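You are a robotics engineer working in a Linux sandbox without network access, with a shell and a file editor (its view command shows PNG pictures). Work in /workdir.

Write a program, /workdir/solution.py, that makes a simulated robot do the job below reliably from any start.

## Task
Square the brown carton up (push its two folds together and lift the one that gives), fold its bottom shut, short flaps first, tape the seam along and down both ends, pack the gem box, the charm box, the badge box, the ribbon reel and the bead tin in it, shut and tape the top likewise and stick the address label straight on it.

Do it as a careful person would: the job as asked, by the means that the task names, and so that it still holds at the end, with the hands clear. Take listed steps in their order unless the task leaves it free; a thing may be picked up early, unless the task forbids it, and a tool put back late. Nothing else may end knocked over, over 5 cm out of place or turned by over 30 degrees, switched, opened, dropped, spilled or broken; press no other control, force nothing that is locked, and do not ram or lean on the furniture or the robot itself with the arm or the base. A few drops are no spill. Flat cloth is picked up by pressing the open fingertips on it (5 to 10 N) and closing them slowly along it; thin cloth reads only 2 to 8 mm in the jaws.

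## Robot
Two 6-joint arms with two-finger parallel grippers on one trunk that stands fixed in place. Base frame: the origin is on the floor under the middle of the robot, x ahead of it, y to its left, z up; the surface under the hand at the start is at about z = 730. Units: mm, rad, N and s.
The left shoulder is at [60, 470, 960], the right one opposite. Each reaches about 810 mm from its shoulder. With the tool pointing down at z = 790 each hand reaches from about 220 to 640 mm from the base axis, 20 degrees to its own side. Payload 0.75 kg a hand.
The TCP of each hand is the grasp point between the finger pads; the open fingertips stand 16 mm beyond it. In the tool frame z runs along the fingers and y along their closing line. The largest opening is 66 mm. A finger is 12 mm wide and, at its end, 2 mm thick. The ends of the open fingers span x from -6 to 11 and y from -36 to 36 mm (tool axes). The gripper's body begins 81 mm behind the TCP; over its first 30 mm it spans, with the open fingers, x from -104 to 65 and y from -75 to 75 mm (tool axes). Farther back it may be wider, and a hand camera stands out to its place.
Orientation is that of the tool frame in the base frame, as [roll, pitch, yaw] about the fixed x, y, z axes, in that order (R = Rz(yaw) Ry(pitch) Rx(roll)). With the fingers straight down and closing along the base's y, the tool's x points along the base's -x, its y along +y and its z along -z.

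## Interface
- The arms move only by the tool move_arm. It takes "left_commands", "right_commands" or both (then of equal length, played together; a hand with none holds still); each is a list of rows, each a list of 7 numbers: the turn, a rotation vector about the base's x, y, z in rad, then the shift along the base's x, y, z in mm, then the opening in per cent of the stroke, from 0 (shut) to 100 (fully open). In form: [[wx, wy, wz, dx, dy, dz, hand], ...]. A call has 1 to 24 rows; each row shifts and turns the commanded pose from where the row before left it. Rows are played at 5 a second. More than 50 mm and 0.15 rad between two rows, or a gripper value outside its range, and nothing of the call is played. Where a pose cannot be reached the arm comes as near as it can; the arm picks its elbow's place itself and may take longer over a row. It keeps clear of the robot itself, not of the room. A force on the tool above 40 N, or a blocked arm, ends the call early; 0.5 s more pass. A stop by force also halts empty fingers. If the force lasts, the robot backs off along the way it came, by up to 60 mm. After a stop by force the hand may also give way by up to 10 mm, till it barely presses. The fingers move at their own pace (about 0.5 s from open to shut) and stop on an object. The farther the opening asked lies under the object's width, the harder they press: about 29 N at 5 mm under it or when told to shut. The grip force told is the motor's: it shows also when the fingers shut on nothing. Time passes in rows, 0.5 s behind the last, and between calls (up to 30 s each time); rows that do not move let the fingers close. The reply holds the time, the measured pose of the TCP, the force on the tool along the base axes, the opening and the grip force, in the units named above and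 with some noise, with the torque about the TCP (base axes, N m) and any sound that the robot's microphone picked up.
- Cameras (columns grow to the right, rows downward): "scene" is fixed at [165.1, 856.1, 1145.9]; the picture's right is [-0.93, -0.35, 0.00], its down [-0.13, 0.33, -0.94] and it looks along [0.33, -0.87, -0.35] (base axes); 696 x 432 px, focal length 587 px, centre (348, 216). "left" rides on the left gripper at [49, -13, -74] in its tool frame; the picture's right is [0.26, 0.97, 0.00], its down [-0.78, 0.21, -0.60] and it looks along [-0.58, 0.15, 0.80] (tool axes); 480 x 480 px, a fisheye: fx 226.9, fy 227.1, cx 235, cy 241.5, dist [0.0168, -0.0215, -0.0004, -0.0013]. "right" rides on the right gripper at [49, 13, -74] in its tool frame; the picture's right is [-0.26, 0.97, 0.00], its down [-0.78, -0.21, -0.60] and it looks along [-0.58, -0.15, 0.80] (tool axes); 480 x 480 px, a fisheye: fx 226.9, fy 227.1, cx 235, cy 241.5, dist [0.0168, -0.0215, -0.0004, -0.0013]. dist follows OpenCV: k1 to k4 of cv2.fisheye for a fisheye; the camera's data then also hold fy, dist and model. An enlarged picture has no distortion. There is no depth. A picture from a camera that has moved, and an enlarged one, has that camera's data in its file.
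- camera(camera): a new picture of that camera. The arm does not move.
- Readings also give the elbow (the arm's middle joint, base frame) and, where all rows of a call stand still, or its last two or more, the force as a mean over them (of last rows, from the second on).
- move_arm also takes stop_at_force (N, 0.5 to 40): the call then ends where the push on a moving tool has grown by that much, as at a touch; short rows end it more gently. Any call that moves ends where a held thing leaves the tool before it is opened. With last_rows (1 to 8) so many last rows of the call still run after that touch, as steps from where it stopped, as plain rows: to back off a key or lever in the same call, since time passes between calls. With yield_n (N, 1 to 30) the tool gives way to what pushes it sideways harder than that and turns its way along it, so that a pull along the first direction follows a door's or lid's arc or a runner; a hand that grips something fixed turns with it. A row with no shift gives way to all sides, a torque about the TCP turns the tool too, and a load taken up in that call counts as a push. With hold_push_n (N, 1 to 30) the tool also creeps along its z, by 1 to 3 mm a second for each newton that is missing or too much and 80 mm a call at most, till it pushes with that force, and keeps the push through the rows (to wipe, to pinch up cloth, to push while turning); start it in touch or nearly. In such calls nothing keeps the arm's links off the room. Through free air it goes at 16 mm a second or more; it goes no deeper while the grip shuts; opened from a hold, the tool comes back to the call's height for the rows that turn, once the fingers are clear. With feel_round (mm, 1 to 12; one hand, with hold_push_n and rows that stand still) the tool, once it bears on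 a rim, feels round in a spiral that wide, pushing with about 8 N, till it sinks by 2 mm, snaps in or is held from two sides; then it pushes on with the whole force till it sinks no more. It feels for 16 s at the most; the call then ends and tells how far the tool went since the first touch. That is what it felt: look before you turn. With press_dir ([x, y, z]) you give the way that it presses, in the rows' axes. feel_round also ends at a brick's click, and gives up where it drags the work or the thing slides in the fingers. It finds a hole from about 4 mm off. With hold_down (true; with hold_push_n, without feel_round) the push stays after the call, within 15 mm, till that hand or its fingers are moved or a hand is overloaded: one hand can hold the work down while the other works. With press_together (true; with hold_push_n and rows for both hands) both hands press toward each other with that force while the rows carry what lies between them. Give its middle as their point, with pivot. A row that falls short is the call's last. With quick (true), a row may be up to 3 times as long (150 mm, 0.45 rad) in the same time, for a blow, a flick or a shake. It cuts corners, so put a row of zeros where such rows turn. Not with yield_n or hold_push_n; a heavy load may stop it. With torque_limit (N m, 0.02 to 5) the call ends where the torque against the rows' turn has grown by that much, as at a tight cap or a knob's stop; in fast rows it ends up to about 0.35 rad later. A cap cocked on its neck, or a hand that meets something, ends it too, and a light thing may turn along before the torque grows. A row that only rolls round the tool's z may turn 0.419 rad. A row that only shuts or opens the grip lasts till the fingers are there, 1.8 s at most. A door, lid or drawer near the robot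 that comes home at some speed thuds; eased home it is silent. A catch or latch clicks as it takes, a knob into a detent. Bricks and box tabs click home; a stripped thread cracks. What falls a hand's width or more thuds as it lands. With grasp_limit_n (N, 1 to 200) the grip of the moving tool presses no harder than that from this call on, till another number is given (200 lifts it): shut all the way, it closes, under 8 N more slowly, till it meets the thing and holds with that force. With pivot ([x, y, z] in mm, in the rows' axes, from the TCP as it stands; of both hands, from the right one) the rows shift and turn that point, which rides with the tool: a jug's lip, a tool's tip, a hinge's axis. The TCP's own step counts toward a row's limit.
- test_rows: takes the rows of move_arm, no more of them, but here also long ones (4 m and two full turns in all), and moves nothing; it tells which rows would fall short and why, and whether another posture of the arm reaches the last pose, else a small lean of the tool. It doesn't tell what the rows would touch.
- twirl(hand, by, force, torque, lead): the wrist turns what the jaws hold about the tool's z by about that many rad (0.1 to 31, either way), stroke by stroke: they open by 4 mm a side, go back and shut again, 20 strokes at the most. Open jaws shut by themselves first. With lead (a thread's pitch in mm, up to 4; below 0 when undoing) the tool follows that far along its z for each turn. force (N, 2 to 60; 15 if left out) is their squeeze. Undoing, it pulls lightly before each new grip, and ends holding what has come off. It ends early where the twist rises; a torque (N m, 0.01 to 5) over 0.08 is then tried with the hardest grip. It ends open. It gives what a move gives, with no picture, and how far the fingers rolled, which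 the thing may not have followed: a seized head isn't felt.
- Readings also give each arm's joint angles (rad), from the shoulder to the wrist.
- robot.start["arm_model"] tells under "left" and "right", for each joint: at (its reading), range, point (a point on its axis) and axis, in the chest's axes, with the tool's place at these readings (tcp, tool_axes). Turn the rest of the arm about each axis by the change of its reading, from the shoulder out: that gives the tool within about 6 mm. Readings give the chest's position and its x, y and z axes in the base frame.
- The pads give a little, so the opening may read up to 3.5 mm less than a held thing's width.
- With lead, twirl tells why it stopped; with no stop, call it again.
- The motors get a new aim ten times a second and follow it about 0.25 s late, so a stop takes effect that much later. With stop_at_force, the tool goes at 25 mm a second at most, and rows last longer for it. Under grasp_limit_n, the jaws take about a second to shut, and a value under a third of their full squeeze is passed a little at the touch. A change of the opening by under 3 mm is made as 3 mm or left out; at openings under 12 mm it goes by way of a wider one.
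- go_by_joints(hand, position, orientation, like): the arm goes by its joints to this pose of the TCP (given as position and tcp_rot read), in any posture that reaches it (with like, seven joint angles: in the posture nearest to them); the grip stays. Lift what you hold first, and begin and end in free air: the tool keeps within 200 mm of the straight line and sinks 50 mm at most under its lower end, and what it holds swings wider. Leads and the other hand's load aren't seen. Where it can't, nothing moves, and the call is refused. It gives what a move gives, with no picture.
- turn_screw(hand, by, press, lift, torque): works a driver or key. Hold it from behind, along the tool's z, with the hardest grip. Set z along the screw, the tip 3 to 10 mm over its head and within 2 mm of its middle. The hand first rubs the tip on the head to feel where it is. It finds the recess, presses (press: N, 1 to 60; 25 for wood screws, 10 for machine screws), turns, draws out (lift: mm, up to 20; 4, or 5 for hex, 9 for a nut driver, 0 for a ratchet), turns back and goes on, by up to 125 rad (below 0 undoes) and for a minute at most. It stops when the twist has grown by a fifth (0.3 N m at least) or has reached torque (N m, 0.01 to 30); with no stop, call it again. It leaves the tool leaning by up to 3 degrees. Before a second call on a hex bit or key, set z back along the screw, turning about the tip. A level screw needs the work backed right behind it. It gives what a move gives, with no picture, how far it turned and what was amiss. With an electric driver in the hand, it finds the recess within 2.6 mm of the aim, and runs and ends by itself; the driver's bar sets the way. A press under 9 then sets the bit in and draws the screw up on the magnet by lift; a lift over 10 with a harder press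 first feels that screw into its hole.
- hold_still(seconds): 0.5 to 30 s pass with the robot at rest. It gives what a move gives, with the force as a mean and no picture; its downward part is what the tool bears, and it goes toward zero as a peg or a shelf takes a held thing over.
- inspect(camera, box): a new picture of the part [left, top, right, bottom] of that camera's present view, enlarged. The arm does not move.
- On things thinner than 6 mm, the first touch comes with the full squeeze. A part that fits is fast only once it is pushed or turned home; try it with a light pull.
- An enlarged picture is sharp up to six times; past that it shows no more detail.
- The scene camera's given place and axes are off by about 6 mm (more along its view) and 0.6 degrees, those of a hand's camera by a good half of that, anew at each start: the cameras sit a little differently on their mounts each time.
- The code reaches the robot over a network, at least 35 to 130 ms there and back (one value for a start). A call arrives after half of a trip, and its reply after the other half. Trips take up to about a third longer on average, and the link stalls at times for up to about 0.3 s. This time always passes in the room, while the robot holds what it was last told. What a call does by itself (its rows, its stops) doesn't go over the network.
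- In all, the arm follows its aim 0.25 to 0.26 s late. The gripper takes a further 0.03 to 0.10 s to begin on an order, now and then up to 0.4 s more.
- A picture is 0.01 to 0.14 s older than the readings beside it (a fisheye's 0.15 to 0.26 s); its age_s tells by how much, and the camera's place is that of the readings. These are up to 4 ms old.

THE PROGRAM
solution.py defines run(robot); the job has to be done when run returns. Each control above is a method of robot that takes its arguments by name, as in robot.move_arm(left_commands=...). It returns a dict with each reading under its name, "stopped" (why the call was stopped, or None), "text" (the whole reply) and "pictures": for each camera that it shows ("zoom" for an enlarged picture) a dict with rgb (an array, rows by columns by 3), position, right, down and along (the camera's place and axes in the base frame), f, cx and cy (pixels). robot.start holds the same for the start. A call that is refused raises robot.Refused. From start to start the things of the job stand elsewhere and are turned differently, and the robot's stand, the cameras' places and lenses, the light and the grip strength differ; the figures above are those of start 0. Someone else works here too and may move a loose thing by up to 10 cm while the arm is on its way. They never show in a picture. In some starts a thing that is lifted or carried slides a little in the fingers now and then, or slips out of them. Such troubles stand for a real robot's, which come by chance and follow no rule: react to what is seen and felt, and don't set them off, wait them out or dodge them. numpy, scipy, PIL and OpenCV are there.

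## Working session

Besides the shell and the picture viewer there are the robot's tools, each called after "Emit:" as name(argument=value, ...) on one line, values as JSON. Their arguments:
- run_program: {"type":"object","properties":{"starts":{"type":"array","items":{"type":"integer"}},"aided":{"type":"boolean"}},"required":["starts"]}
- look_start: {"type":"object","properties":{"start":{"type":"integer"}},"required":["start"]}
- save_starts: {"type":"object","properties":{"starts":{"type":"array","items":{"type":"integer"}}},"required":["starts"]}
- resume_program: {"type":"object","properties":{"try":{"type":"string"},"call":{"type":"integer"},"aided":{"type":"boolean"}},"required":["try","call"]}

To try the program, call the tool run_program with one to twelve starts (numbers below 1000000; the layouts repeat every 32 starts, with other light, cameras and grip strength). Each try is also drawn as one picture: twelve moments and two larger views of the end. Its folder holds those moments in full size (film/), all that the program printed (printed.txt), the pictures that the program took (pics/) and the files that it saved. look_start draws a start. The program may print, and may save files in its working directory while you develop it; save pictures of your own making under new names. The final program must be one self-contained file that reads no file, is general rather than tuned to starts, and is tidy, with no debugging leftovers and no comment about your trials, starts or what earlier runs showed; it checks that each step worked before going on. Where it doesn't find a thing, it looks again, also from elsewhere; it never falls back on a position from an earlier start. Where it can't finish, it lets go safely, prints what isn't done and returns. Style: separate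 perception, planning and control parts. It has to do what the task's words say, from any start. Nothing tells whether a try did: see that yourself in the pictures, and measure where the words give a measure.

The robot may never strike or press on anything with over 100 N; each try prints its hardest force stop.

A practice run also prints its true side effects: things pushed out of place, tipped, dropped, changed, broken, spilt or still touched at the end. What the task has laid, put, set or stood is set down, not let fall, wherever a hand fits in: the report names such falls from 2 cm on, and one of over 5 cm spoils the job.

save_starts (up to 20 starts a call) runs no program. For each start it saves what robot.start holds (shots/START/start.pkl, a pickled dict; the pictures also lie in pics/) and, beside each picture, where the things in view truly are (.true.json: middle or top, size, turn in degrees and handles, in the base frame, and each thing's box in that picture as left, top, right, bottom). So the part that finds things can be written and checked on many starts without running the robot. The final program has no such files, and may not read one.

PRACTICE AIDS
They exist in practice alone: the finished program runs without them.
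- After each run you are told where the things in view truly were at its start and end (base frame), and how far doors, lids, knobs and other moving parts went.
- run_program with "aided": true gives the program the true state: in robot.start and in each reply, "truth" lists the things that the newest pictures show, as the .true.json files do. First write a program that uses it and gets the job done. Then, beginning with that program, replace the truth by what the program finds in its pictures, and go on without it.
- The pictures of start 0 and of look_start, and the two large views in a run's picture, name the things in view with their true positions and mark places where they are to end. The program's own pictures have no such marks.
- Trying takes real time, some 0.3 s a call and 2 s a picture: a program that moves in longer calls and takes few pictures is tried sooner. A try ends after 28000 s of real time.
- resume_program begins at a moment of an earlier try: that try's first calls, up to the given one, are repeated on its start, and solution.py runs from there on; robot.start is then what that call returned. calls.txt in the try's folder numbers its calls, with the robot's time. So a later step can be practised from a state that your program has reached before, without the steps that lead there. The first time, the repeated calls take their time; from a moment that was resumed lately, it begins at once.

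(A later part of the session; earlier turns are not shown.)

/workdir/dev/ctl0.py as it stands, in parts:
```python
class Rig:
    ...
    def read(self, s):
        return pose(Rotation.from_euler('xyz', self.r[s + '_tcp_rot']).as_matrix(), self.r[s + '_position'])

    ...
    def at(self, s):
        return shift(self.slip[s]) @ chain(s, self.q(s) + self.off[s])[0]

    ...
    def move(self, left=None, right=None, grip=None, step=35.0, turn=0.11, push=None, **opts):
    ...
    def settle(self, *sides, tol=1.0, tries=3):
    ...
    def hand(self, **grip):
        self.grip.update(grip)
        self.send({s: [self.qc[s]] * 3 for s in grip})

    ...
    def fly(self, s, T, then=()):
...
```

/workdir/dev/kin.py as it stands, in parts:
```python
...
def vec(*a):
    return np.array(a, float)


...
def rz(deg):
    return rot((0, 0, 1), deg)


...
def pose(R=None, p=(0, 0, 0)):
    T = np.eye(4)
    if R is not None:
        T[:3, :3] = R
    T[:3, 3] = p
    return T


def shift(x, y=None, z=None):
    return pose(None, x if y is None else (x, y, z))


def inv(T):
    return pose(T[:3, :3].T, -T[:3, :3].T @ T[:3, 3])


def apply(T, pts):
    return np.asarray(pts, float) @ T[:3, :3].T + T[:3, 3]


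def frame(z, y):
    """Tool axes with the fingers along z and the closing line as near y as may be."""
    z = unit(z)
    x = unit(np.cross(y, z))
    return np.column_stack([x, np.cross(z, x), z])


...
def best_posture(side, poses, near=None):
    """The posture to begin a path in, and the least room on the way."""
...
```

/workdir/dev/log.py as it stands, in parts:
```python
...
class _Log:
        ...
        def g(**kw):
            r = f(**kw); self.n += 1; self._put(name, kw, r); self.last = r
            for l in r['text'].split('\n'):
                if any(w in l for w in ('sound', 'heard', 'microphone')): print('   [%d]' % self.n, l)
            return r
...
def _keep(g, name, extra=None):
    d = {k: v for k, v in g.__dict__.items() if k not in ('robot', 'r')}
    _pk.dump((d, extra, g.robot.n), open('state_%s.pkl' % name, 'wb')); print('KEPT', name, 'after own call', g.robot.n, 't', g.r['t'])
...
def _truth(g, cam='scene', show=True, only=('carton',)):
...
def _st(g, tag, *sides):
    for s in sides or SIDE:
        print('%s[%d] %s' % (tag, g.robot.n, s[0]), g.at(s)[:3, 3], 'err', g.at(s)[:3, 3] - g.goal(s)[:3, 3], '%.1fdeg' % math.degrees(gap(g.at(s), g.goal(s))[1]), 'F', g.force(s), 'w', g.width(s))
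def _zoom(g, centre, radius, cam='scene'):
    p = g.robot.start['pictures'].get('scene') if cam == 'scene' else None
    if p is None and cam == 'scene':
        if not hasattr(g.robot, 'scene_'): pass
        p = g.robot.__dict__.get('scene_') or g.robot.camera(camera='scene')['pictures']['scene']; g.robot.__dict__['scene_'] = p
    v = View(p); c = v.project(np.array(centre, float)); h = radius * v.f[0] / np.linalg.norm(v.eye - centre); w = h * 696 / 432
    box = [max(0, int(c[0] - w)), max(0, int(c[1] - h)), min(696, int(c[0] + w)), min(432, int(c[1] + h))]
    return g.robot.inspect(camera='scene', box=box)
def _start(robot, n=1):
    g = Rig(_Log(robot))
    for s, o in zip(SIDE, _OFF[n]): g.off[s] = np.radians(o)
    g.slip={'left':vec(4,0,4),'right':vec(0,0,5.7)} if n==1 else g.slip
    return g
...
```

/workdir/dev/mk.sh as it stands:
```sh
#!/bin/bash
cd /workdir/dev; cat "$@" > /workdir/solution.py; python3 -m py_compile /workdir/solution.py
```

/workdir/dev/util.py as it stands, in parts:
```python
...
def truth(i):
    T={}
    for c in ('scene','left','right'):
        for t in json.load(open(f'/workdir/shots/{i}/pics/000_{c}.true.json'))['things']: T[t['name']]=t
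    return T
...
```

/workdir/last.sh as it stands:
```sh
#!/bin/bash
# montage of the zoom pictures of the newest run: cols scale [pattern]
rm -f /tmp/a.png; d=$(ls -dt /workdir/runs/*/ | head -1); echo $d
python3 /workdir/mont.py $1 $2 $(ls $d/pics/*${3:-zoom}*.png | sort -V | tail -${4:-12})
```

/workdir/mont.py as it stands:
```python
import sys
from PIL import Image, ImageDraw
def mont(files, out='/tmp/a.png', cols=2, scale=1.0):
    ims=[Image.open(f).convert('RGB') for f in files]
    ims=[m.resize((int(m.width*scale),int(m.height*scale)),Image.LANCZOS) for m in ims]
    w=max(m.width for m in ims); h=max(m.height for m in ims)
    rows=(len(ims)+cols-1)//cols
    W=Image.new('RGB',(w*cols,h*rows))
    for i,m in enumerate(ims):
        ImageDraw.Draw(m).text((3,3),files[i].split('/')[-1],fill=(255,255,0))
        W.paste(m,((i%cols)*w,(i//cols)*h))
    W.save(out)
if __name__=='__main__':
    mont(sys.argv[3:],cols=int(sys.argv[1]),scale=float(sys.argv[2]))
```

View /workdir/start0/pics/000_scene.png

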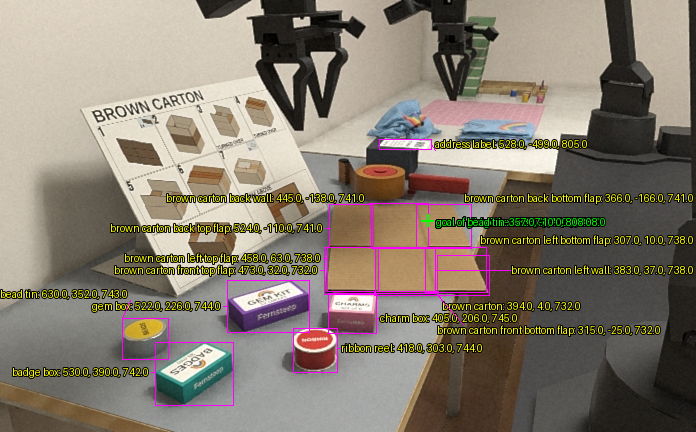

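```bash
cd /workdir; ls runs/030_start1 runs/030_start1/*; cat runs/030_start1/printed.txt | head -60; ls runs/006_start0/pics | head -50; python3 -c "
import json
for t in json.load(open('shots/1/pics/000_scene.true.json'))['things']: print(t)
"
```

```text
runs/030_start1/calls.txt
runs/030_start1/film.png
runs/030_start1/log.pkl
runs/030_start1/printed.txt
runs/030_start1/solution.py
runs/030_start1/state_stood.pkl

runs/030_start1:
calls.txt
film
film.png
log.pkl
pics
printed.txt
solution.py
state_stood.pkl

runs/030_start1/film:
00_0s.png
01_11s.png
02_22s.png
03_37s.png
04_46s.png
05_57s.png
06_62s.png
07_64s.png
08_71s.png
09_81s.png
10_82s.png
11_86s.png

runs/030_start1/pics:
047_scene.json
047_scene.png
048_scene.json
048_scene.png
060_zoom.json
060_zoom.png
062_scene.json
062_scene.png
063_zoom.json
063_zoom.png
065_scene.json
065_scene.png
066_zoom.json
066_zoom.png
070_scene.json
070_scene.png
071_left.json
071_left.png
072_right.json
072_right.png
073_zoom.json
073_zoom.png
  truth[1]: brown carton [487.  40. 732.] yaw -87.0 tilt 0; BBF=0 FBF=-0 RBF=2 LBF=0 BW=92 LW=88 BTF=0
TIGHT right -2.0496878820495237 [ 1.   0.4  2.3  0.2 -1.2  1.5]
grip[10] r [391.1 -22.4 883.1] err [ 1.1 -2.2 -2.2] 0.5deg F [-2.5 -4.7  4.6] w 2.6
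LIMIT right [ 0.8  0.3  1.8 -0.8 -0.1  2.9] [ 0.8  0.3  1.7 -1.6 -0.1  3.7]
LIMIT right [ 0.8  0.3  1.7 -1.6 -0.1  3.7] [ 0.8  0.3  1.7 -2.  -0.2  4.2]
STOP None ['right hand out of reach, approached as far as the arm can: row 11 (row 11: joint 6 at its end (1 is at the shoulder); short by 6.0 mm and 0.07 rad)']
  truth[13]: brown carton [427.  38. 805.] yaw -87.0 tilt 37; BBF=-2 LBF=0 RBF=2 BW=92 FBF=0 RW=88 LW=88 BTF=0
LIMIT right [ 0.8  0.3  1.8 -0.9 -0.1  3. ] [ 0.8  0.3  1.7 -1.8 -0.2  3.9]
LIMIT right [ 0.8  0.3  1.7 -1.8 -0.2  3.9] [ 0.8  0.3  1.6 -2.2 -0.3  4.3]
LIMIT right [ 0.8  0.3  1.6 -2.2 -0.3  4.3] [ 0.7  0.4  1.5 -2.3 -0.4  4.5]
LIMIT right [ 0.7  0.4  1.5 -2.3 -0.4  4.5] [ 0.7  0.4  1.5 -2.4 -0.5  4.6]
LIMIT right [ 0.7  0.4  1.5 -2.4 -0.5  4.6] [ 0.7  0.4  1.4 -2.4 -0.6  4.7]
LIMIT right [ 0.7  0.4  1.4 -2.4 -0.6  4.7] [ 0.7  0.5  1.3 -2.4 -0.6  4.8]
LIMIT right [ 0.7  0.5  1.3 -2.4 -0.6  4.8] [ 0.7  0.5  1.3 -2.4 -0.7  4.8]
LIMIT right [ 0.7  0.5  1.3 -2.4 -0.7  4.8] [ 0.6  0.6  1.2 -2.4 -0.8  4.9]
LIMIT right [ 0.6  0.6  1.2 -2.4 -0.8  4.9] [ 0.6  0.6  1.1 -2.4 -0.9  4.9]
LIMIT right [ 0.6  0.6  1.1 -2.4 -0.9  4.9] [ 0.6  0.7  1.  -2.4 -0.9  5. ]
LIMIT right [ 0.6  0.7  1.  -2.4 -0.9  5. ] [ 0.6  0.7  0.9 -2.4 -1.   5. ]
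LIMIT right [ 0.6  0.7  0.9 -2.4 -1.   5. ] [ 0.6  0.8  0.8 -2.4 -1.1  5. ]
LIMIT right [ 0.6  0.8  0.8 -2.4 -1.1  5. ] [ 0.6  0.9  0.7 -2.4 -1.2  5.1]
STOP None ['right hand out of reach, approached as far as the arm can: row 2 (row 2: joint 6 at its end (1 is at the shoulder); short by 10.0 mm and 0.07 rad)']
  truth[16]: brown carton [426.  38. 806.] yaw -88.0 tilt 37; BBF=-2 LBF=0 RBF=2 BW=92 FBF=0 RW=88 LW=88 BTF=0
LIMIT right [ 0.8  0.3  1.8 -1.  -0.1  3.1] [ 0.8  0.3  1.7 -1.8 -0.2  4. ]
LIMIT right [ 0.8  0.3  1.7 -1.8 -0.2  4. ] [ 0.7  0.4  1.6 -2.1 -0.3  4.3]
LIMIT right [ 0.7  0.4  1.6 -2.1 -0.3  4.3] [ 0.7  0.4  1.5 -2.2 -0.4  4.5]
LIMIT right [ 0.7  0.4  1.5 -2.2 -0.4  4.5] [ 0.7  0.5  1.4 -2.3 -0.6  4.7]
LIMIT right [ 0.7  0.5  1.4 -2.3 -0.6  4.7] [ 0.6  0.6  1.3 -2.3 -0.7  4.8]
LIMIT right [ 0.6  0.6  1.3 -2.3 -0.7  4.8] [ 0.6  0.6  1.1 -2.4 -0.8  4.9]
LIMIT right [ 0.6  0.6  1.1 -2.4 -0.8  4.9] [ 0.6  0.7  1.  -2.4 -1.   5. ]
LIMIT right [ 0.6  0.7  1.  -2.4 -1.   5. ] [ 0.6  0.9  0.8 -2.4 -1.2  5.1]
STOP None ['right hand out of reach, approached as far as the arm can: row 2 (row 2: joint 6 at its end (1 is at the shoulder); short by 12.0 mm and 0.122 rad)']
LIMIT right [ 0.8  0.3  1.8 -0.9 -0.1  3.1] [ 0.8  0.2  1.9 -0.9 -0.2  3.1]
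LIMIT right [ 0.8  0.2  1.9 -0.9 -0.2  3.1] [ 0.8  0.2  1.9 -1.  -0.2  3.1]
LIMIT right [ 0.8  0.2  1.9 -1.  -0.2  3.1] [ 0.8  0.1  2.  -1.1 -0.2  3.2]
  all[23]: BBF=-2 BTF=0 BW=96 FBF=0 LBF=0 LW=84 RBF=0 RW=84 [ 0.7 -0.1 -0.7] [371.   3. 819.] [479. -34. 923.] [445.  95. 871.] [ 405. -125.  871.]
{'name': 'brown carton', 'centre': [371.0, 3.0, 819.0], 'size': [220.0, 91.0, 4.0], 'yaw': -100.0, 'tilt': 48, 'foot_top_z': [785.0, 854.0]}
{'name': 'brown carton inside', 'top': [400.0, -2.0, 900.0], 'size': [208.0, 138.0], 'yaw': -100.0}
{'name': 'brown carton back bottom flap', 'centre': [424.0, -24.0, 985.0], 'axis': [-0.18, -0.98, 0.0], 'pivot': [448.0, -28.0, 956.0], 'now': -1.5}
{'name': 'brown carton left bottom flap', 'centre': [392.0, 104.0, 930.0], 'axis': [0.7, -0.24, 0.67], 'pivot': [417.0, 100.0, 902.0], 'now': 0.5}
{'name': 'brown carton right bottom flap', 'centre': [352.0, -115.0, 930.0], 'axis': [-0.7, 0.24, -0.67], 'pivot': [377.0, -120.0, 902.0], 'now': 0.4}
{'name': 'brown carton back wall', 'centre': [479.0, -34.0, 923.0], 'axis': [-0.66, 0.12, 0.74], 'pivot': [458.0, -142.0, 921.0], 'now': 96.5}
{'name': 'brown carton left wall', 'centre': [445.0, 95.0, 871.0], 'axis': [-0.66, 0.12, 0.74], 'pivot': [497.0, 75.0, 921.0], 'now': 83.5}
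{'name': 'brown carton front bottom flap', 'centre': [315.0, 13.0, 881.0], 'axis': [0.18, 0.98, 0.0], 'pivot': [341.0, 8.0, 853.0], 'now': 0.0}
{'name': 'brown carton right wall', 'centre': [405.0, -125.0, 871.0], 'axis': [-0.66, 0.12, 0.74], 'pivot': [352.0, -106.0, 821.0], 'now': 83.5}
{'name': 'brown carton back top flap', 'centre': [534.0, -44.0, 861.0], 'axis': [0.18, 0.98, 0.0], 'pivot': [509.0, -39.0, 889.0], 'now': 0.0}
KEPT stood after own call 24 t 85.9
000_left.json
000_left.png
000_right.json
000_right.png
000_scene.json
000_scene.png
003_left.json
003_left.png
004_right.json
004_right.png
008_left.json
008_left.png
009_right.json
009_right.png
012_left.json
012_left.png
013_right.json
013_right.png
017_left.json
017_left.png
018_right.json
018_right.png
022_left.json
022_left.png
023_right.json
023_right.png
026_left.json
026_left.png
027_right.json
027_right.png
031_left.json
031_left.png
032_right.json
032_right.png
035_left.json
035_left.png
036_right.json
036_right.png
040_left.json
040_left.png
041_right.json
041_right.png
045_left.json
045_left.png
046_right.json
046_right.png
050_left.json
050_left.png
051_right.json
051_right.png
{'name': 'brown carton', 'centre': [460.0, 80.0, 732.0], 'size': [220.0, 91.0, 4.0], 'yaw': -90.0, 'tilt': 0, 'foot_top_z': [730.0, 733.0], 'box': [345, 247, 375, 258]}
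{'name': 'gem box', 'centre': [380.0, 421.0, 744.0], 'size': [100.0, 50.0, 28.0], 'yaw': -55.0, 'tilt': 0, 'foot_top_z': [730.0, 758.0], 'box': [336, 293, 362, 331]}
{'name': 'brown carton inside', 'top': [420.0, 80.0, 808.0], 'size': [208.0, 138.0], 'yaw': -90.0}
{'name': 'charm box', 'centre': [486.0, 463.0, 745.0], 'size': [60.0, 50.0, 30.0], 'yaw': 130.0, 'tilt': 0, 'foot_top_z': [730.0, 760.0], 'box': [293, 295, 316, 323]}
{'name': 'badge box', 'centre': [359.0, 238.0, 742.0], 'size': [75.0, 45.0, 25.0], 'yaw': -20.0, 'tilt': 0, 'foot_top_z': [730.0, 755.0], 'box': [370, 258, 401, 285]}
{'name': 'ribbon reel', 'centre': [455.0, 284.0, 744.0], 'size': [52.0, 52.0, 28.0], 'yaw': 162.0, 'tilt': 0, 'foot_top_z': [730.0, 758.0], 'box': [337, 260, 356, 280]}
{'name': 'bead tin', 'centre': [622.0, 427.0, 743.0], 'size': [54.0, 54.0, 26.0], 'yaw': 68.0, 'tilt': 0, 'foot_top_z': [730.0, 756.0], 'box': [257, 274, 277, 294]}
{'name': 'address label', 'centre': [515.0, -440.0, 805.0], 'size': [76.0, 114.0, 0.0], 'yaw': -90.0, 'tilt': 0, 'foot_top_z': [804.0, 806.0], 'box': [404, 122, 437, 137]}
{'name': 'brown carton back bottom flap', 'centre': [376.0, -70.0, 741.0], 'handles': [[346.0, -106.0, 741.0]], 'moves': 'turns', 'axis': [0.0, -1.0, 0.0], 'pivot': [414.0, -70.0, 741.0], 'now': 0.0, 'shut_open': [90.0, 0.0], 'box': [395, 189, 442, 233]}
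{'name': 'brown carton back wall', 'centre': [460.0, -70.0, 741.0], 'moves': 'turns', 'axis': [-1.0, 0.0, 0.0], 'pivot': [460.0, -180.0, 739.0], 'now': 178.0, 'shut_open': [90.0, 0.0], 'box': [367, 181, 421, 226]}
{'name': 'brown carton front bottom flap', 'centre': [376.0, 80.0, 732.0], 'handles': [[346.0, 116.0, 732.0]], 'moves': 'turns', 'axis': [0.0, 1.0, 0.0], 'pivot': [414.0, 80.0, 732.0], 'now': 0.0, 'shut_open': [90.0, 0.0], 'box': [375, 222, 426, 265]}
{'name': 'brown carton left bottom flap', 'centre': [380.0, 115.0, 738.0], 'handles': [[350.0, 91.0, 739.0]], 'moves': 'turns', 'axis': [0.0, -1.0, 0.03], 'pivot': [418.0, 115.0, 738.0], 'now': 0.0, 'shut_open': [90.0, 0.0], 'box': [374, 226, 416, 264]}
{'name': 'brown carton left wall', 'centre': [460.0, 115.0, 738.0], 'moves': 'turns', 'axis': [-1.0, 0.0, 0.0], 'pivot': [460.0, 40.0, 739.0], 'now': 2.0, 'shut_open': [90.0, 0.0], 'box': [346, 218, 394, 256]}
{'name': 'brown carton back top flap', 'centre': [544.0, -70.0, 741.0], 'handles': [[574.0, -70.0, 741.0]], 'moves': 'turns', 'axis': [0.0, 1.0, 0.0], 'pivot': [506.0, -70.0, 741.0], 'now': 0.0, 'shut_open': [90.0, 0.0], 'box': [346, 177, 394, 217]}
{'name': 'brown carton front top flap', 'centre': [544.0, 80.0, 732.0], 'handles': [[574.0, 80.0, 732.0]], 'moves': 'turns', 'axis': [0.0, -1.0, 0.0], 'pivot': [506.0, 80.0, 732.0], 'now': 0.0, 'shut_open': [90.0, 0.0], 'box': [323, 211, 367, 247]}
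{'name': 'brown carton left top flap', 'centre': [540.0, 115.0, 738.0], 'handles': [[570.0, 115.0, 738.0]], 'moves': 'turns', 'axis': [0.0, 1.0, -0.03], 'pivot': [502.0, 115.0, 738.0], 'now': 0.0, 'shut_open': [90.0, 0.0], 'box': [324, 211, 368, 247]}
```

```bash
cd /workdir; for d in runs/*/; do n=$(ls $d/pics 2>/dev/null | grep -c zoom.png); echo -n "$(basename $d):$n "; done; echo; python3 mont.py 2 1 runs/030_start1/pics/060_zoom.png runs/030_start1/pics/063_zoom.png runs/030_start1/pics/073_zoom.png runs/029_start1/pics/$(ls runs/029_start1/pics | grep zoom.png | tail -1)
```

```text
003_start2:4 004_start0:6 005_start0:0 006_start0:0 006_start1:0 006_start3:0 007_start1:3 008_start1:6 009_start1:4 010_start1:1 011_start1:4 012_start1:3 013_start0:6 014_start1:0 015_start1:0 016_start1:5 017_start1:0 018_start1:6 019_start1:5 020_start1:2 021_start1:2 022_start1:1 023_start1:0 024_start1:0 025_start1:2 026_start1:1 027_start1:1 028_start1:2 029_start1:1 030_start1:4 031_start1:1 032_start1:3 
```

View /tmp/a.png

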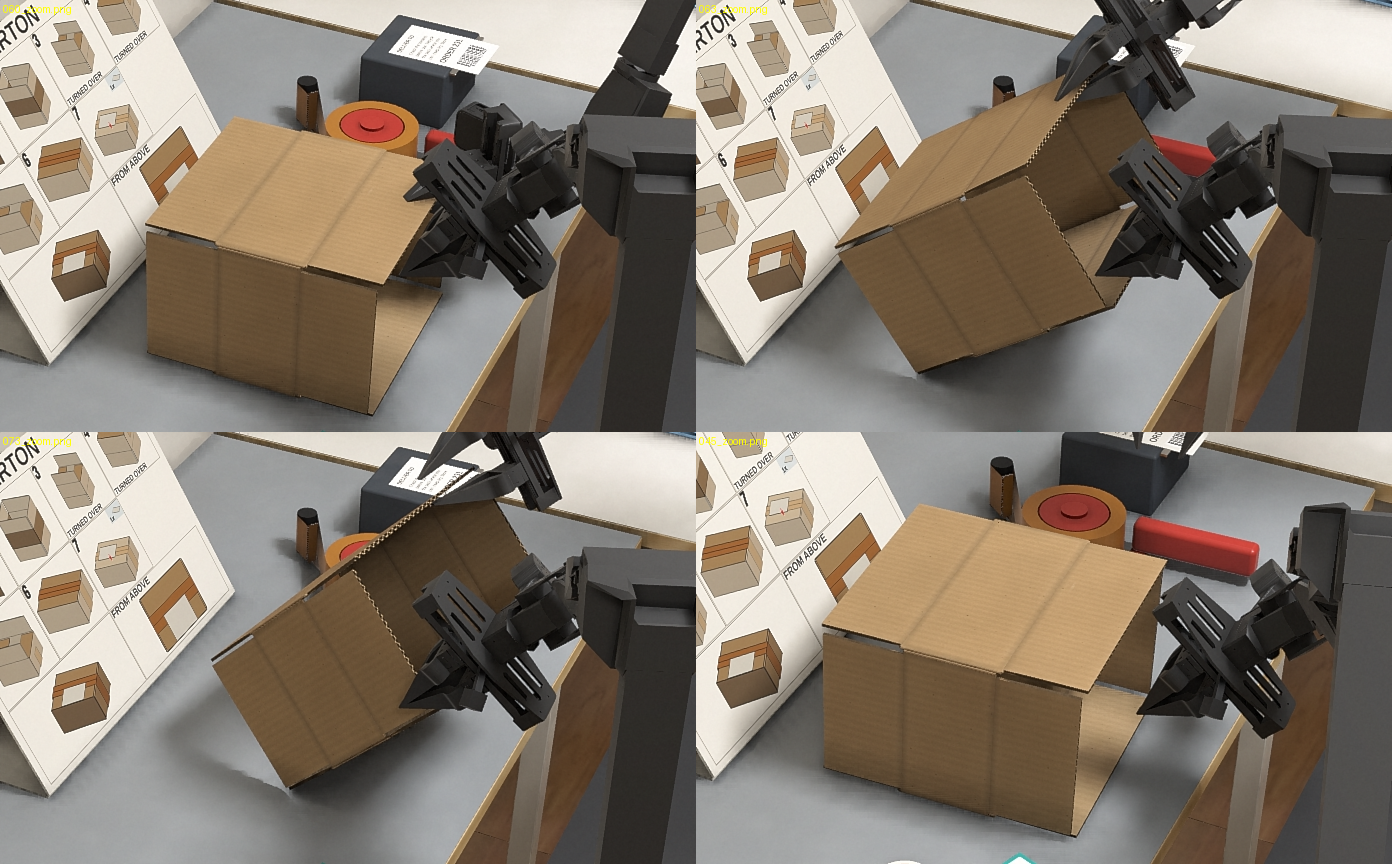

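```bash
cd /workdir; python3 mont.py 3 0.8 runs/003_start2/pics/*zoom.png runs/004_start0/pics/*zoom.png; ls runs/013_start0/pics | grep zoom.png
```

```text
008_zoom.png
009_zoom.png
016_zoom.png
017_zoom.png
024_zoom.png
025_zoom.png
```

View /tmp/a.png

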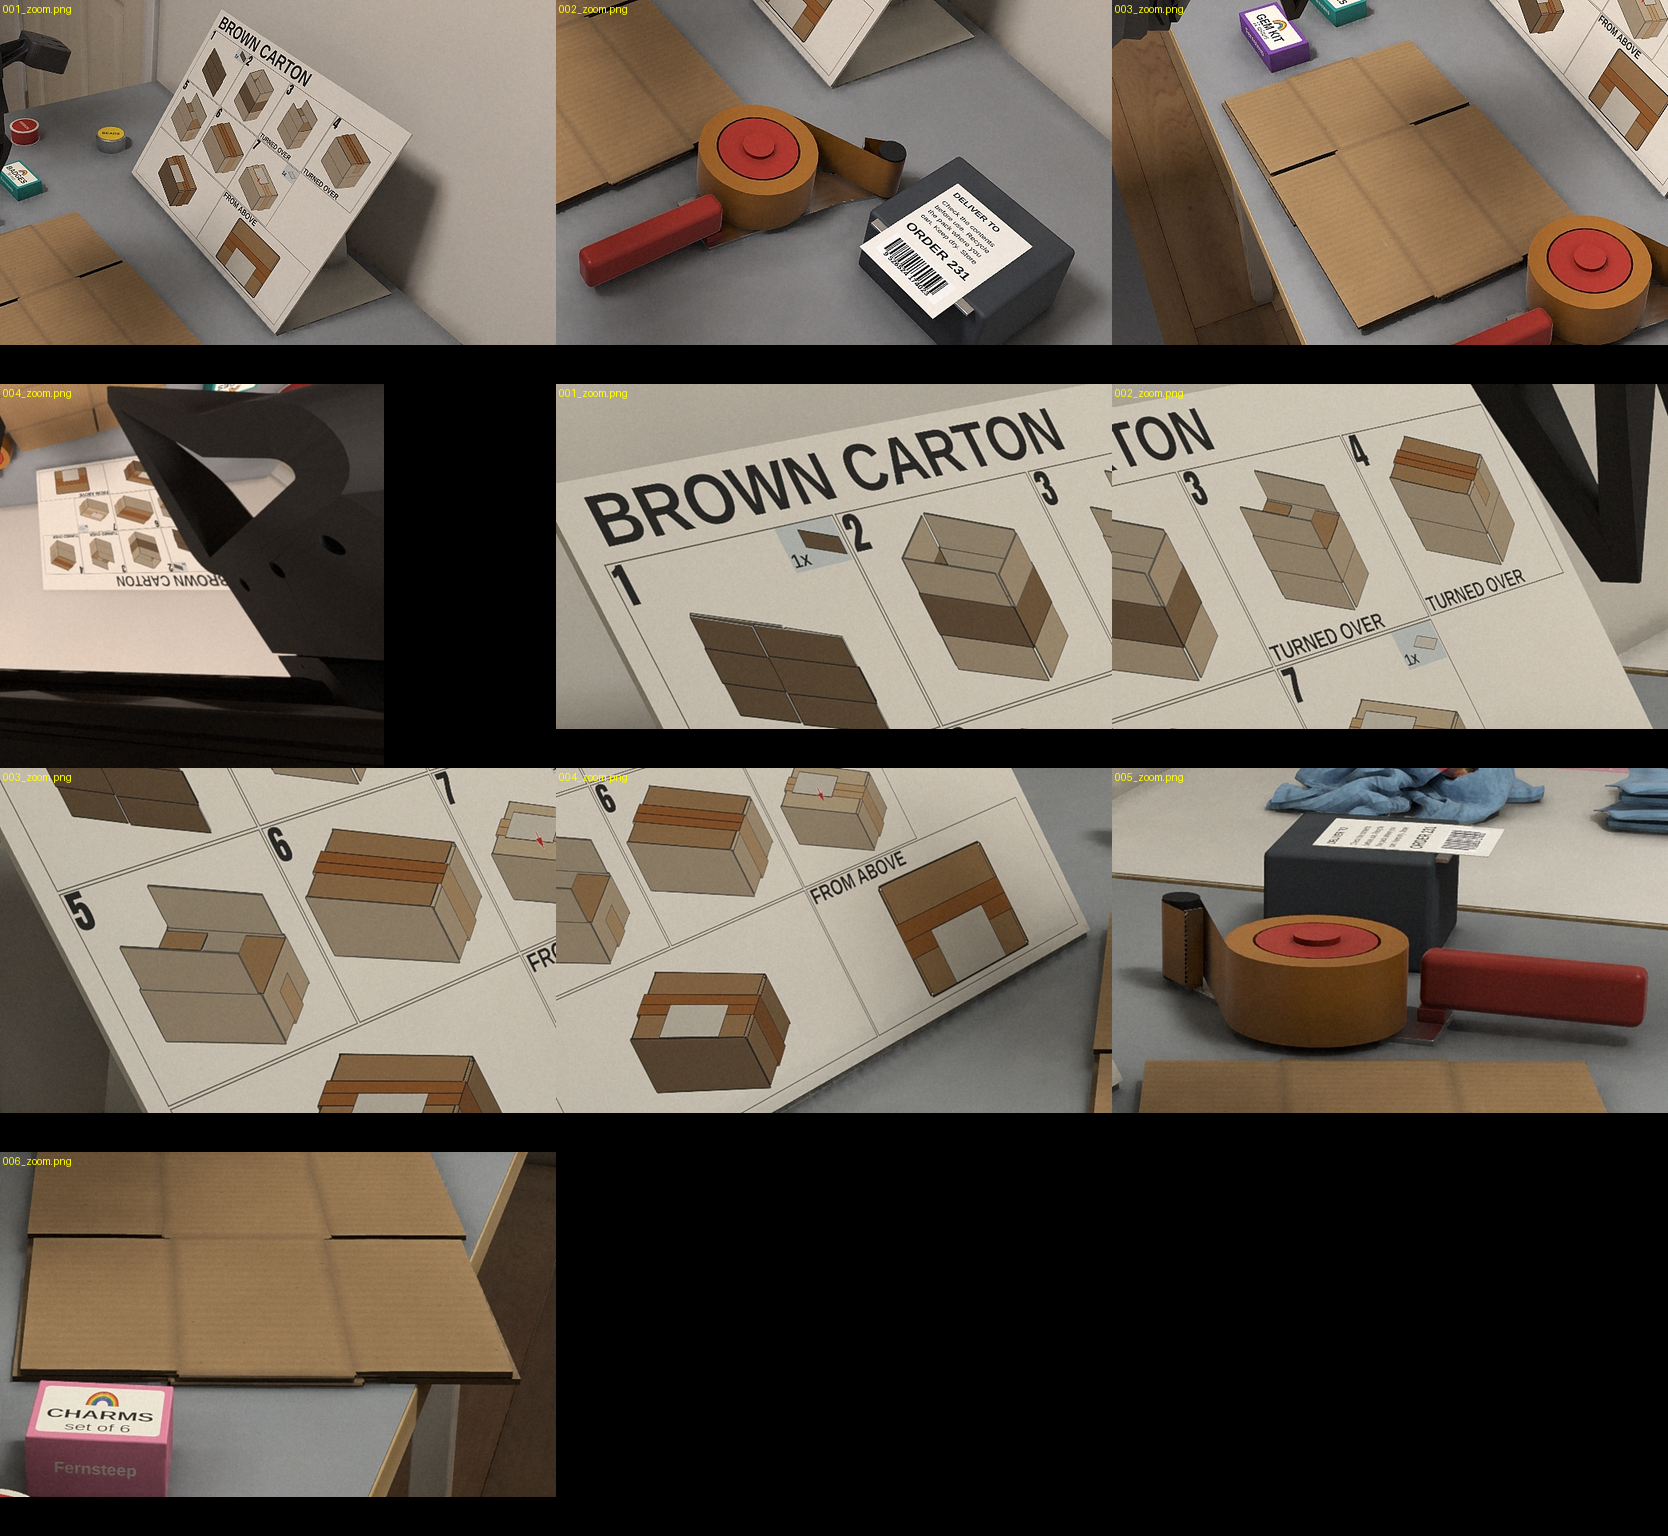

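```bash
cd /workdir/dev; cat > t12.py <<'E'
exec(open('util.py').read())
sn=lambda a: math.sin(math.radians(a)); cs=lambda a: math.cos(math.radians(a))
for i in range(32):
    T=truth(i); g=T.get('tape gun'); c=T['brown carton']; l=T.get('address label')
    print(i,'gun',g and g['centre'],g and g['yaw'],'carton',c['centre'][:2],c['yaw'],'label',l and l['centre'][:2],l and l['yaw']) if i<32 else 0
def gunpose(S,s,z,th):
    # S: seam frame (x travel, z up, origin top centre); roller centre at (s,0,z); th lean toward travel
    a=vec(-sn(th),0,-cs(th)); b=vec(-cs(th),0,sn(th)); R=np.column_stack([a,b,np.cross(a,b)])
    return S@pose(R,(s,0,z))@shift(-141.5,50.5,0)
for sg in (1,-1):
  G=pose(frame((0,0,-1),(0,sg,0)),(-46,-17.5,0))
  print('sign',sg)
  for xc,yc in ((440,20),(490,20),(440,-30)):
    for top in (897,825):
      out=[]
      for psi in (0,15,30,45,60,75,90):
        S=pose(rz(180-psi),(xc,yc,top))
        P=[gunpose(S,*p)@G for p in ((-126,-50,-10),(-126,12,-10),(0,12,20),(126,12,55),(126,-50,55),(126,-50,20))]
        q,l=best_posture('right',P); out.append('%5.2f'%l)
      print(xc,yc,top,*out)
  print([np.round(best_posture('right',[shift(x,y,759)@G,shift(x,y,859)@G])[1],2) for x in (449,549) for y in (-181,-331)])
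E
python3 t12.py
```

```text
0 gun None None carton [394.0, 4.0] -70.0 label [528.0, -499.0] -85.0
1 gun None None carton [460.0, 80.0] -90.0 label [515.0, -440.0] -90.0
2 gun None None carton [437.0, 45.0] -86.0 label [604.0, -438.0] -82.0
3 gun None None carton [384.0, 59.0] -96.0 label [586.0, -508.0] -66.0
4 gun None None carton [427.0, 111.0] -94.0 label [407.0, -413.0] -87.0Traceback (most recent call last):
  File "/workdir/dev/t12.py", line 4, in <module>
    T=truth(i); g=T.get('tape gun'); c=T['brown carton']; l=T.get('address label')
                                       ~^^^^^^^^^^^^^^^^
KeyError: 'brown carton'
```

```bash
cd /workdir/dev; sed -i '3,5d' t12.py; python3 t12.py; grep -h -i "gun" ../runs/00[4-9]*_start1/printed.txt ../runs/03*/printed.txt | head; python3 - <<'E'
exec(open('util.py').read())
names=set()
for i in range(32): names|=set(truth(i))
print(sorted(names))
E
```

```text
sign 1
440 20 897 -9.00 -0.18 -0.78 -1.30 -9.00 -9.00 -9.00
440 20 825 -9.00 -0.16 -0.67 -1.16 -9.00 -9.00 -9.00
490 20 897 -9.00 -9.00 -0.64 -1.26 -9.00 -9.00 -9.00
490 20 825 -9.00 -9.00 -0.53 -1.10 -9.00 -9.00 -9.00
440 -30 897 -9.00 -0.13 -0.70 -1.16 -1.53 -9.00 -9.00
440 -30 825 -9.00 -0.12 -0.60 -1.03 -1.42 -9.00 -9.00
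[np.float64(0.6), np.float64(0.53), np.float64(0.38), np.float64(0.55)]
sign -1
440 20 897 -9.00  0.29  0.37  0.37 -9.00 -9.00 -9.00
440 20 825 -9.00  0.18  0.44  0.23 -9.00 -9.00 -9.00
490 20 897 -9.00 -9.00  0.35  0.30 -9.00 -9.00 -9.00
490 20 825 -9.00 -9.00  0.29  0.20 -9.00 -9.00 -9.00
440 -30 897 -9.00  0.38  0.44  0.42  0.22 -9.00 -9.00
440 -30 825 -9.00  0.27  0.49  0.37  0.09 -9.00 -9.00
[np.float64(0.58), np.float64(0.25), np.float64(0.38), np.float64(0.18)]
['address label', 'badge box', 'bead tin', 'brown carton', 'brown carton back bottom flap', 'brown carton back top flap', 'brown carton back wall', 'brown carton front bottom flap', 'brown carton front top flap', 'brown carton inside', 'brown carton left bottom flap', 'brown carton left top flap', 'brown carton left wall', 'brown carton right bottom flap', 'brown carton right top flap', 'brown carton right wall', 'carton leaflet', 'charm box', 'gem box', 'red tape gun', 'ribbon reel']
```

```bash
cd /workdir/dev; python3 - <<'E'
exec(open('util.py').read())
for i in range(32):
    T=truth(i); g=T.get('red tape gun'); c=T.get('brown carton'); l=T.get('address label')
    print(i,'gun',g and g['centre'][:2],'carton',c and c['centre'][:2],c and c['yaw'],'label',l and l['centre'][:2],l and l['yaw'])
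print([t for i in range(32) for t in truth(i).values() if 'gun' in t['name']][:2])
print([t for i in range(32) for t in truth(i).values() if 'leaflet' in t['name']][:1])
E
grep -i -h "gun" ../runs/029_start1/printed.txt; cat ../runs/029_start1/printed.txt | tail -30; ls ../runs/029_start1
```

```text
0 gun None carton [394.0, 4.0] -70.0 label [528.0, -499.0] -85.0
1 gun None carton [460.0, 80.0] -90.0 label [515.0, -440.0] -90.0
2 gun None carton [437.0, 45.0] -86.0 label [604.0, -438.0] -82.0
3 gun None carton [384.0, 59.0] -96.0 label [586.0, -508.0] -66.0
4 gun [449.0, -231.0] carton [427.0, 111.0] -94.0 label [407.0, -413.0] -87.0
5 gun [499.0, -231.0] carton None None label [515.0, -390.0] -90.0
6 gun None carton [410.0, 80.0] -90.0 label [465.0, -440.0] -90.0
7 gun None carton [415.0, 16.0] -104.0 label [564.0, -560.0] -68.0
8 gun [499.0, -281.0] carton None None label [438.0, -436.0] -117.0
9 gun None carton [352.0, 102.0] -85.0 label [414.0, -429.0] -99.0
10 gun None carton [441.0, 167.0] -91.0 label [505.0, -348.0] -72.0
11 gun [499.0, -331.0] carton [495.0, 28.0] -93.0 label [571.0, -505.0] -79.0
12 gun None carton [385.0, 105.0] -90.0 label [563.0, -411.0] -61.0
13 gun None carton [446.0, 95.0] -92.0 label [516.0, -407.0] -90.0
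14 gun None carton [410.0, 80.0] -90.0 label [465.0, -440.0] -90.0
15 gun None carton [410.0, -20.0] -90.0 label [465.0, -540.0] -90.0
16 gun None carton [438.0, 46.0] -83.0 label [484.0, -441.0] -78.0
17 gun None carton [459.0, 4.0] -82.0 label [417.0, -503.0] -86.0
18 gun None carton [421.0, 69.0] -77.0 label [509.0, -444.0] -82.0
19 gun None carton [410.0, 130.0] -90.0 label [465.0, -390.0] -90.0
20 gun None carton [497.0, 153.0] -90.0 label [619.0, -338.0] -115.0
21 gun [449.0, -231.0] carton [363.0, 108.0] -56.0 label [393.0, -419.0] -85.0
22 gun None carton None None label [502.0, -389.0] -100.0
23 gun None carton [410.0, -8.0] -104.0 label [395.0, -534.0] -87.0
24 gun None carton [380.0, 114.0] -91.0 label [569.0, -393.0] -100.0
25 gun None carton [424.0, 10.0] -85.0 label [459.0, -507.0] -65.0
26 gun [449.0, -181.0] carton None None label [548.0, -354.0] -65.0
27 gun None carton [399.0, 41.0] -90.0 label [536.0, -490.0] -107.0
28 gun None carton [347.0, 50.0] -81.0 label [488.0, -439.0] -89.0
29 gun None carton [464.0, 43.0] -84.0 label [398.0, -436.0] -88.0
30 gun None carton [404.0, 58.0] -70.0 label [406.0, -463.0] -89.0
31 gun None carton [411.0, 148.0] -82.0 label [471.0, -403.0] -68.0
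[{'name': 'red tape gun', 'centre': [449.0, -231.0, 759.0], 'size': [307.0, 125.0, 58.0], 'yaw': 2.0, 'tilt': 0, 'foot_top_z': [730.0, 788.0], 'handles': [[356.0, -252.0, 759.0]], 'box': [104, 145, 196, 283]}, {'name': 'red tape gun', 'centre': [499.0, -231.0, 759.0], 'size': [307.0, 125.0, 58.0], 'yaw': 2.0, 'tilt': 0, 'foot_top_z': [730.0, 788.0], 'handles': [[406.0, -252.0, 759.0]], 'box': [96, 208, 185, 318]}]
[{'name': 'carton leaflet', 'centre': [676.0, 129.0, 863.0], 'size': [420.0, 193.0, 265.0], 'yaw': -79.0, 'tilt': 0, 'foot_top_z': [730.0, 995.0], 'box': [240, 235, 433, 388]}]
  truth[1]: brown carton [460.  80. 732.] yaw -90.0 tilt 0; BBF=0 BW=178 FBF=0 LBF=0 LW=2 BTF=0 FTF=0 LTF=0
[array([457.6, 139.8, 737.4]), array([461.5, -90. , 740.4])]
drag[8] l [476.6 106.3 753.1] err [2.8 2.7 2.2] 0.3deg F [-8.2  7.9  6.3] w 0.0
drag[8] r [ 513.7 -128.9  755.8] err [-1.6  3.   2. ] 0.6deg F [-12.5  -4.5   6.4] w 0.0
  truth[9]: brown carton [484.  48. 732.] yaw -83.0 tilt 0; BW=178 LW=2 BTF=0 LBF=0 LTF=0 BBF=0 FBF=0 FTF=0
drag[10] l [485.6  95.1 753. ] err [0.6 0.5 2.2] 0.1deg F [-10.5   7.2   8.4] w 0.0
drag[10] r [ 490.2 -145.2  756.3] err [ 5.2 -0.7  2.5] 0.9deg F [10.3  4.2 -4.4] w 0.0
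  truth[11]: brown carton [485.  39. 732.] yaw -87.0 tilt 0; LW=2 BW=178 LTF=0 LBF=0 BBF=0 BTF=0 FTF=0 FBF=0
  truth[13]: brown carton [485.  39. 732.] yaw -88.0 tilt 0; BW=178 BBF=0 BTF=0 LW=2 LBF=0 LTF=0 FBF=0
dz 8.98368559871028
ledge[21] l [359.   20.4 744. ] err [ 0.9 -2.7  4.3] 0.7deg F [-5.7 10.9 23.1] w 0.0
dz 2.3747111034075488
arc[24] l [359.5  20.4 744.1] err [ 1.4 -2.7  4.4] 0.9deg F [-4.9  8.5 21.6] w 0.0
arc[24] r [426.1   1.9 846.7] err [-0.1 -0.4  1.4] 0.5deg F [-8.  -7.6  3.2] w 40.0
  truth[25]: brown carton [489.  39. 732.] yaw -87.0 tilt 0; FBF=-0 RBF=2 BBF=0 BW=46 LBF=0 FTF=0 BTF=0 LW=134
bent 133.9
rest 78.6
bent 133.6
rest 88.9
  truth[37]: brown carton [487.  40. 732.] yaw -87.0 tilt 0; BBF=0 FBF=-0 RBF=2 LBF=0 BW=92 LW=88 BTF=0
KEPT squared after own call 37 t 63.7
calls.txt
film
film.png
log.pkl
pics
printed.txt
solution.py
state_squared.pkl
```

```bash
cd /workdir/dev; cat > gun0.py <<'E'

def gunpose(S,s,z,th):
    a=vec(-sn(th),0,-cs(th)); b=vec(-cs(th),0,sn(th)); R=np.column_stack([a,b,np.cross(a,b)])
    return S@pose(R,(s,0,z))@shift(-141.5,50.5,0)
HOLD=pose(frame((0,0,-1),(0,-1,0)),(-46,-17.5,-4))
def _gun(g,cam='scene'):
    T=_truth(g,cam,show=False); t=T.get('red tape gun'); G=g.at('right')@inv(HOLD)
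    print('   gun',t and (t['centre'],t['yaw'],t['tilt'],t.get('handles')),'thought',G[:3,3],apply(G,(-93.7,-17.8,0)),'| carton',T.get('brown carton',{}).get('centre'),T.get('brown carton',{}).get('yaw'),[n for n in T if 'tape' in n and 'gun' not in n])
    return T
E
cat > e11.py <<'E'
def run(robot):
    g=_start(robot)
    G=pose(rz(2),(499,-281,759))
    g.fly('left',pose(frame((0.3,-0.5,-0.6),(1,0.3,0)),(330,300,900)))
    g.fly('right',shift(0,0,100)@G@HOLD,then=[G@HOLD]); print(g.q('right'))
    g.move(right=G@HOLD,grip={'right':70}); g.settle('right'); _st(g,'at','right'); print(g.robot.hold_still(seconds=0.5)['right_force'])
    g.hand(right=0); _st(g,'grip','right'); _gun(g)
    g.move(right=shift(0,0,100)@G@HOLD); _st(g,'up','right'); _gun(g); _zoom(g,(480,-281,850),200)
    g.move(right=shift(0,0,95)@G@HOLD); _st(g,'down','right')
    S=pose(rz(180-35),(470,-10,740))
    P=lambda s,z,th: gunpose(S,s,z,th)@HOLD
    g.move(right=shift(0,0,230)@G@HOLD)
    g.fly('right',P(-80,130,0),then=[P(-80,12,0),P(80,12,30)]); print(g.q('right')); _st(g,'fly','right'); _gun(g); _zoom(g,(500,-60,950),220)
    g.move(right=P(-80,30,0)); g.settle('right'); _st(g,'over','right'); _gun(g); _zoom(g,(535,-55,770),70)
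    _keep(g,'gun')
    g.move(right=P(-80,8,0),step=6); _st(g,'touch','right'); _gun(g); _zoom(g,(535,-55,770),70)
    g.move(right=P(-20,8,0),step=10); _st(g,'run','right'); _gun(g); _zoom(g,(500,-30,770),90)
    g.move(right=P(40,8,0),step=10); _st(g,'run','right'); _gun(g); _zoom(g,(480,-10,770),110)
E
./mk.sh kin.py cam.py ctl0.py log.py gun0.py e11.py
```

```text
(no output)
```

Emit:
run_program(starts=[1], aided=true)

```text
start 1: the program ran to its end; ended at 40 s after 34 calls; force stops 0; side effects: oc gun is still touched; picture: runs/033_start1/film.png
truly, at the start (base frame, mm): brown carton middle [460.0, 80.0, 732.0], turned -90.0 degrees; gem box middle [380.0, 421.0, 744.0], turned -55.0 degrees; brown carton inside top [420.0, 80.0, 808.0], turned -90.0 degrees; charm box middle [486.0, 463.0, 745.0], turned 130.0 degrees; badge box middle [359.0, 238.0, 742.0], turned -20.0 degrees; ribbon reel middle [455.0, 284.0, 744.0], turned 162.0 degrees; bead tin middle [622.0, 427.0, 743.0], turned 68.0 degrees; address label middle [515.0, -440.0, 805.0], turned -90.0 degrees; brown carton back bottom flap middle [376.0, -70.0, 741.0], turned to 0.0 degrees (shut 90.0, open 0.0); brown carton back wall middle [460.0, -70.0, 741.0], turned to 178.0 degrees (shut 90.0, open 0.0); brown carton front bottom flap middle [376.0, 80.0, 732.0], turned to 0.0 degrees (shut 90.0, open 0.0); brown carton left bottom flap middle [380.0, 115.0, 738.0], turned to 0.0 degrees (shut 90.0, open 0.0); brown carton left wall middle [460.0, 115.0, 738.0], turned to 2.0 degrees (shut 90.0, open 0.0); brown carton back top flap middle [544.0, -70.0, 741.0], turned to 0.0 degrees (shut 90.0, open 0.0); brown carton front top flap middle [544.0, 80.0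, 732.0], turned to 0.0 degrees (shut 90.0, open 0.0); brown carton left top flap middle [540.0, 115.0, 738.0], turned to 0.0 degrees (shut 90.0, open 0.0)
truly, at the end (base frame, mm): brown carton middle [460.0, 80.0, 732.0], turned -90.0 degrees; gem box middle [380.0, 421.0, 744.0], turned -55.0 degrees; brown carton inside top [420.0, 80.0, 808.0], turned -90.0 degrees; charm box middle [486.0, 463.0, 745.0], turned 130.0 degrees; badge box middle [359.0, 238.0, 742.0], turned -20.0 degrees; ribbon reel middle [455.0, 284.0, 744.0], turned 162.0 degrees; bead tin middle [622.0, 427.0, 743.0], turned 68.0 degrees; address label middle [515.0, -440.0, 805.0], turned -90.0 degrees; red tape gun middle [496.0, 19.0, 898.0], turned 56.0 degrees; brown carton back wall middle [460.0, -70.0, 741.0], turned to 178.0 degrees (shut 90.0, open 0.0); brown carton back top flap middle [544.0, -70.0, 741.0], turned to 0.0 degrees (shut 90.0, open 0.0); brown carton back bottom flap middle [376.0, -70.0, 741.0], turned to 0.0 degrees (shut 90.0, open 0.0); brown carton left wall middle [460.0, 115.0, 738.0], turned to 2.0 degrees (shut 90.0, open 0.0); brown carton front top flap middle [544.0, 80.0, 732.0], turned to 0.0 degrees (shut 90.0, open 0.0); brown carton front bottom flap middle [376.0, 80.0, 732.0], turned to 0.0 degrees (shut 90.0, open 0.0); brown carton left top flap middle [540.0, 115.0, 738.0], turned to 0.0 degrees (shut 90.0, open 0.0)
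truly, parts that move: brown carton back bottom flap turns from 90 (shut) to 0 (open) degrees: 0 at the start, 0 to 0 on the way, 0 at the end; brown carton back wall turns from 90 (shut) to 0 (open) degrees: 178 at the start, 178 to 178 on the way, 178 at the end; brown carton front bottom flap turns from 90 (shut) to 0 (open) degrees: 0 at the start, 0 to 0 on the way, 0 at the end; brown carton left bottom flap turns from 90 (shut) to 0 (open) degrees: 0 at the start, 0 to 0 on the way, 0 at the end; brown carton left wall turns from 90 (shut) to 0 (open) degrees: 2 at the start, 2 to 2 on the way, 2 at the end; brown carton back top flap turns from 90 (shut) to 0 (open) degrees: 0 at the start, 0 to 0 on the way, 0 at the end; brown carton front top flap turns from 90 (shut) to 0 (open) degrees: 0 at the start, 0 to 0 on the way, 0 at the end; brown carton left top flap turns from 90 (shut) to 0 (open) degrees: 0 at the start, 0 to 0 on the way, 0 at the end
[ 0.4  0.4  1.7  0.1  1.  -2.8]
at[8] r [ 451.9 -299.9  754.7] err [-1.7  0.2 -0.3] 0.4deg F [1.9 1.1 2.6] w 46.1
[1.9, 1.3, 3.6]
grip[10] r [ 451.6 -300.7  754.4] err [-2.  -0.6 -0.6] 0.5deg F [-2.2 -1.7  3.8] w 22.3
   gun ([499.0, -277.0, 759.0], 0.0, 0, [[406.0, -295.0, 759.0]]) thought [ 497.  -281.6  758.1] [ 404.  -302.8  758.8] | carton [460.0, 80.0, 732.0] -90.0 []
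up[12] r [ 450.8 -301.9  849.3] err [-2.9 -1.9 -5.7] 1.3deg F [ 0.8 -0.4 -9.7] w 21.8
   gun ([497.0, -277.0, 830.0], 3.0, 31, [[418.0, -298.0, 879.0]]) thought [ 496.1 -282.6  852.3] [ 403.2 -304.1  854.4] | carton [460.0, 80.0, 732.0] -90.0 []
down[15] r [ 452.6 -301.   848.4] err [-1.  -0.9 -1.6] 0.6deg F [2.1 1.1 1.8] w 21.9
[ 0.5  0.5  1.6 -0.7 -0.7  0.6]
fly[18] r [ 563.5  -72.1 1046.3] err [ -1.4  -0.6 -11.2] 1.6deg F [0.6 0.5 0.3] w 21.9
   gun ([589.0, -50.0, 1007.0], 55.0, 135, [[537.0, -95.0, 1072.0]]) thought [ 574.7  -86.5 1000.4] [ 561.7  -74.2 1094.1] | carton [460.0, 80.0, 732.0] -90.0 []
over[23] r [565.1 -71.1 957.5] err [ 0.3  0.4 -0. ] 0.2deg F [  2.7   1.9 -12.2] w 21.8
   gun ([593.0, -48.0, 919.0], 55.0, 137, [[540.0, -95.0, 983.0]]) thought [577.  -84.3 911.4] [ 562.7  -74.3 1005.2] | carton [460.0, 80.0, 732.0] -90.0 []
KEPT gun after own call 25 t 34.3
touch[26] r [564.5 -71.  940.3] err [-0.4  0.5  4.8] 0.3deg F [-9.4 -6.7  1.2] w 21.8
   gun ([593.0, -48.0, 902.0], 55.0, 137, [[539.0, -94.0, 966.0]]) thought [576.7 -84.2 894.2] [561.8 -74.4 987.9] | carton [460.0, 80.0, 732.0] -90.0 []
run[29] r [516.  -36.1 935.8] err [0.3 1.1 0.3] 0.5deg F [ 11.7   7.4 -12.6] w 21.8
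   gun ([544.0, -14.0, 897.0], 56.0, 137, [[491.0, -60.0, 961.0]]) thought [527.8 -49.1 889.7] [513.8 -39.4 983.5] | carton [460.0, 80.0, 732.0] -90.0 []
run[32] r [467.9  -3.2 937.1] err [ 1.3 -0.5  1.6] 0.4deg F [  9.9   9.1 -12.5] w 21.8
   gun ([496.0, 19.0, 898.0], 56.0, 137, [[443.0, -28.0, 962.0]]) thought [479.7 -16.3 890.9] [465.5  -6.6 984.8] | carton [460.0, 80.0, 732.0] -90.0 []
```

```bash
cd /workdir; ./last.sh 3 0.75
```

```text
/workdir/runs/033_start1/
```

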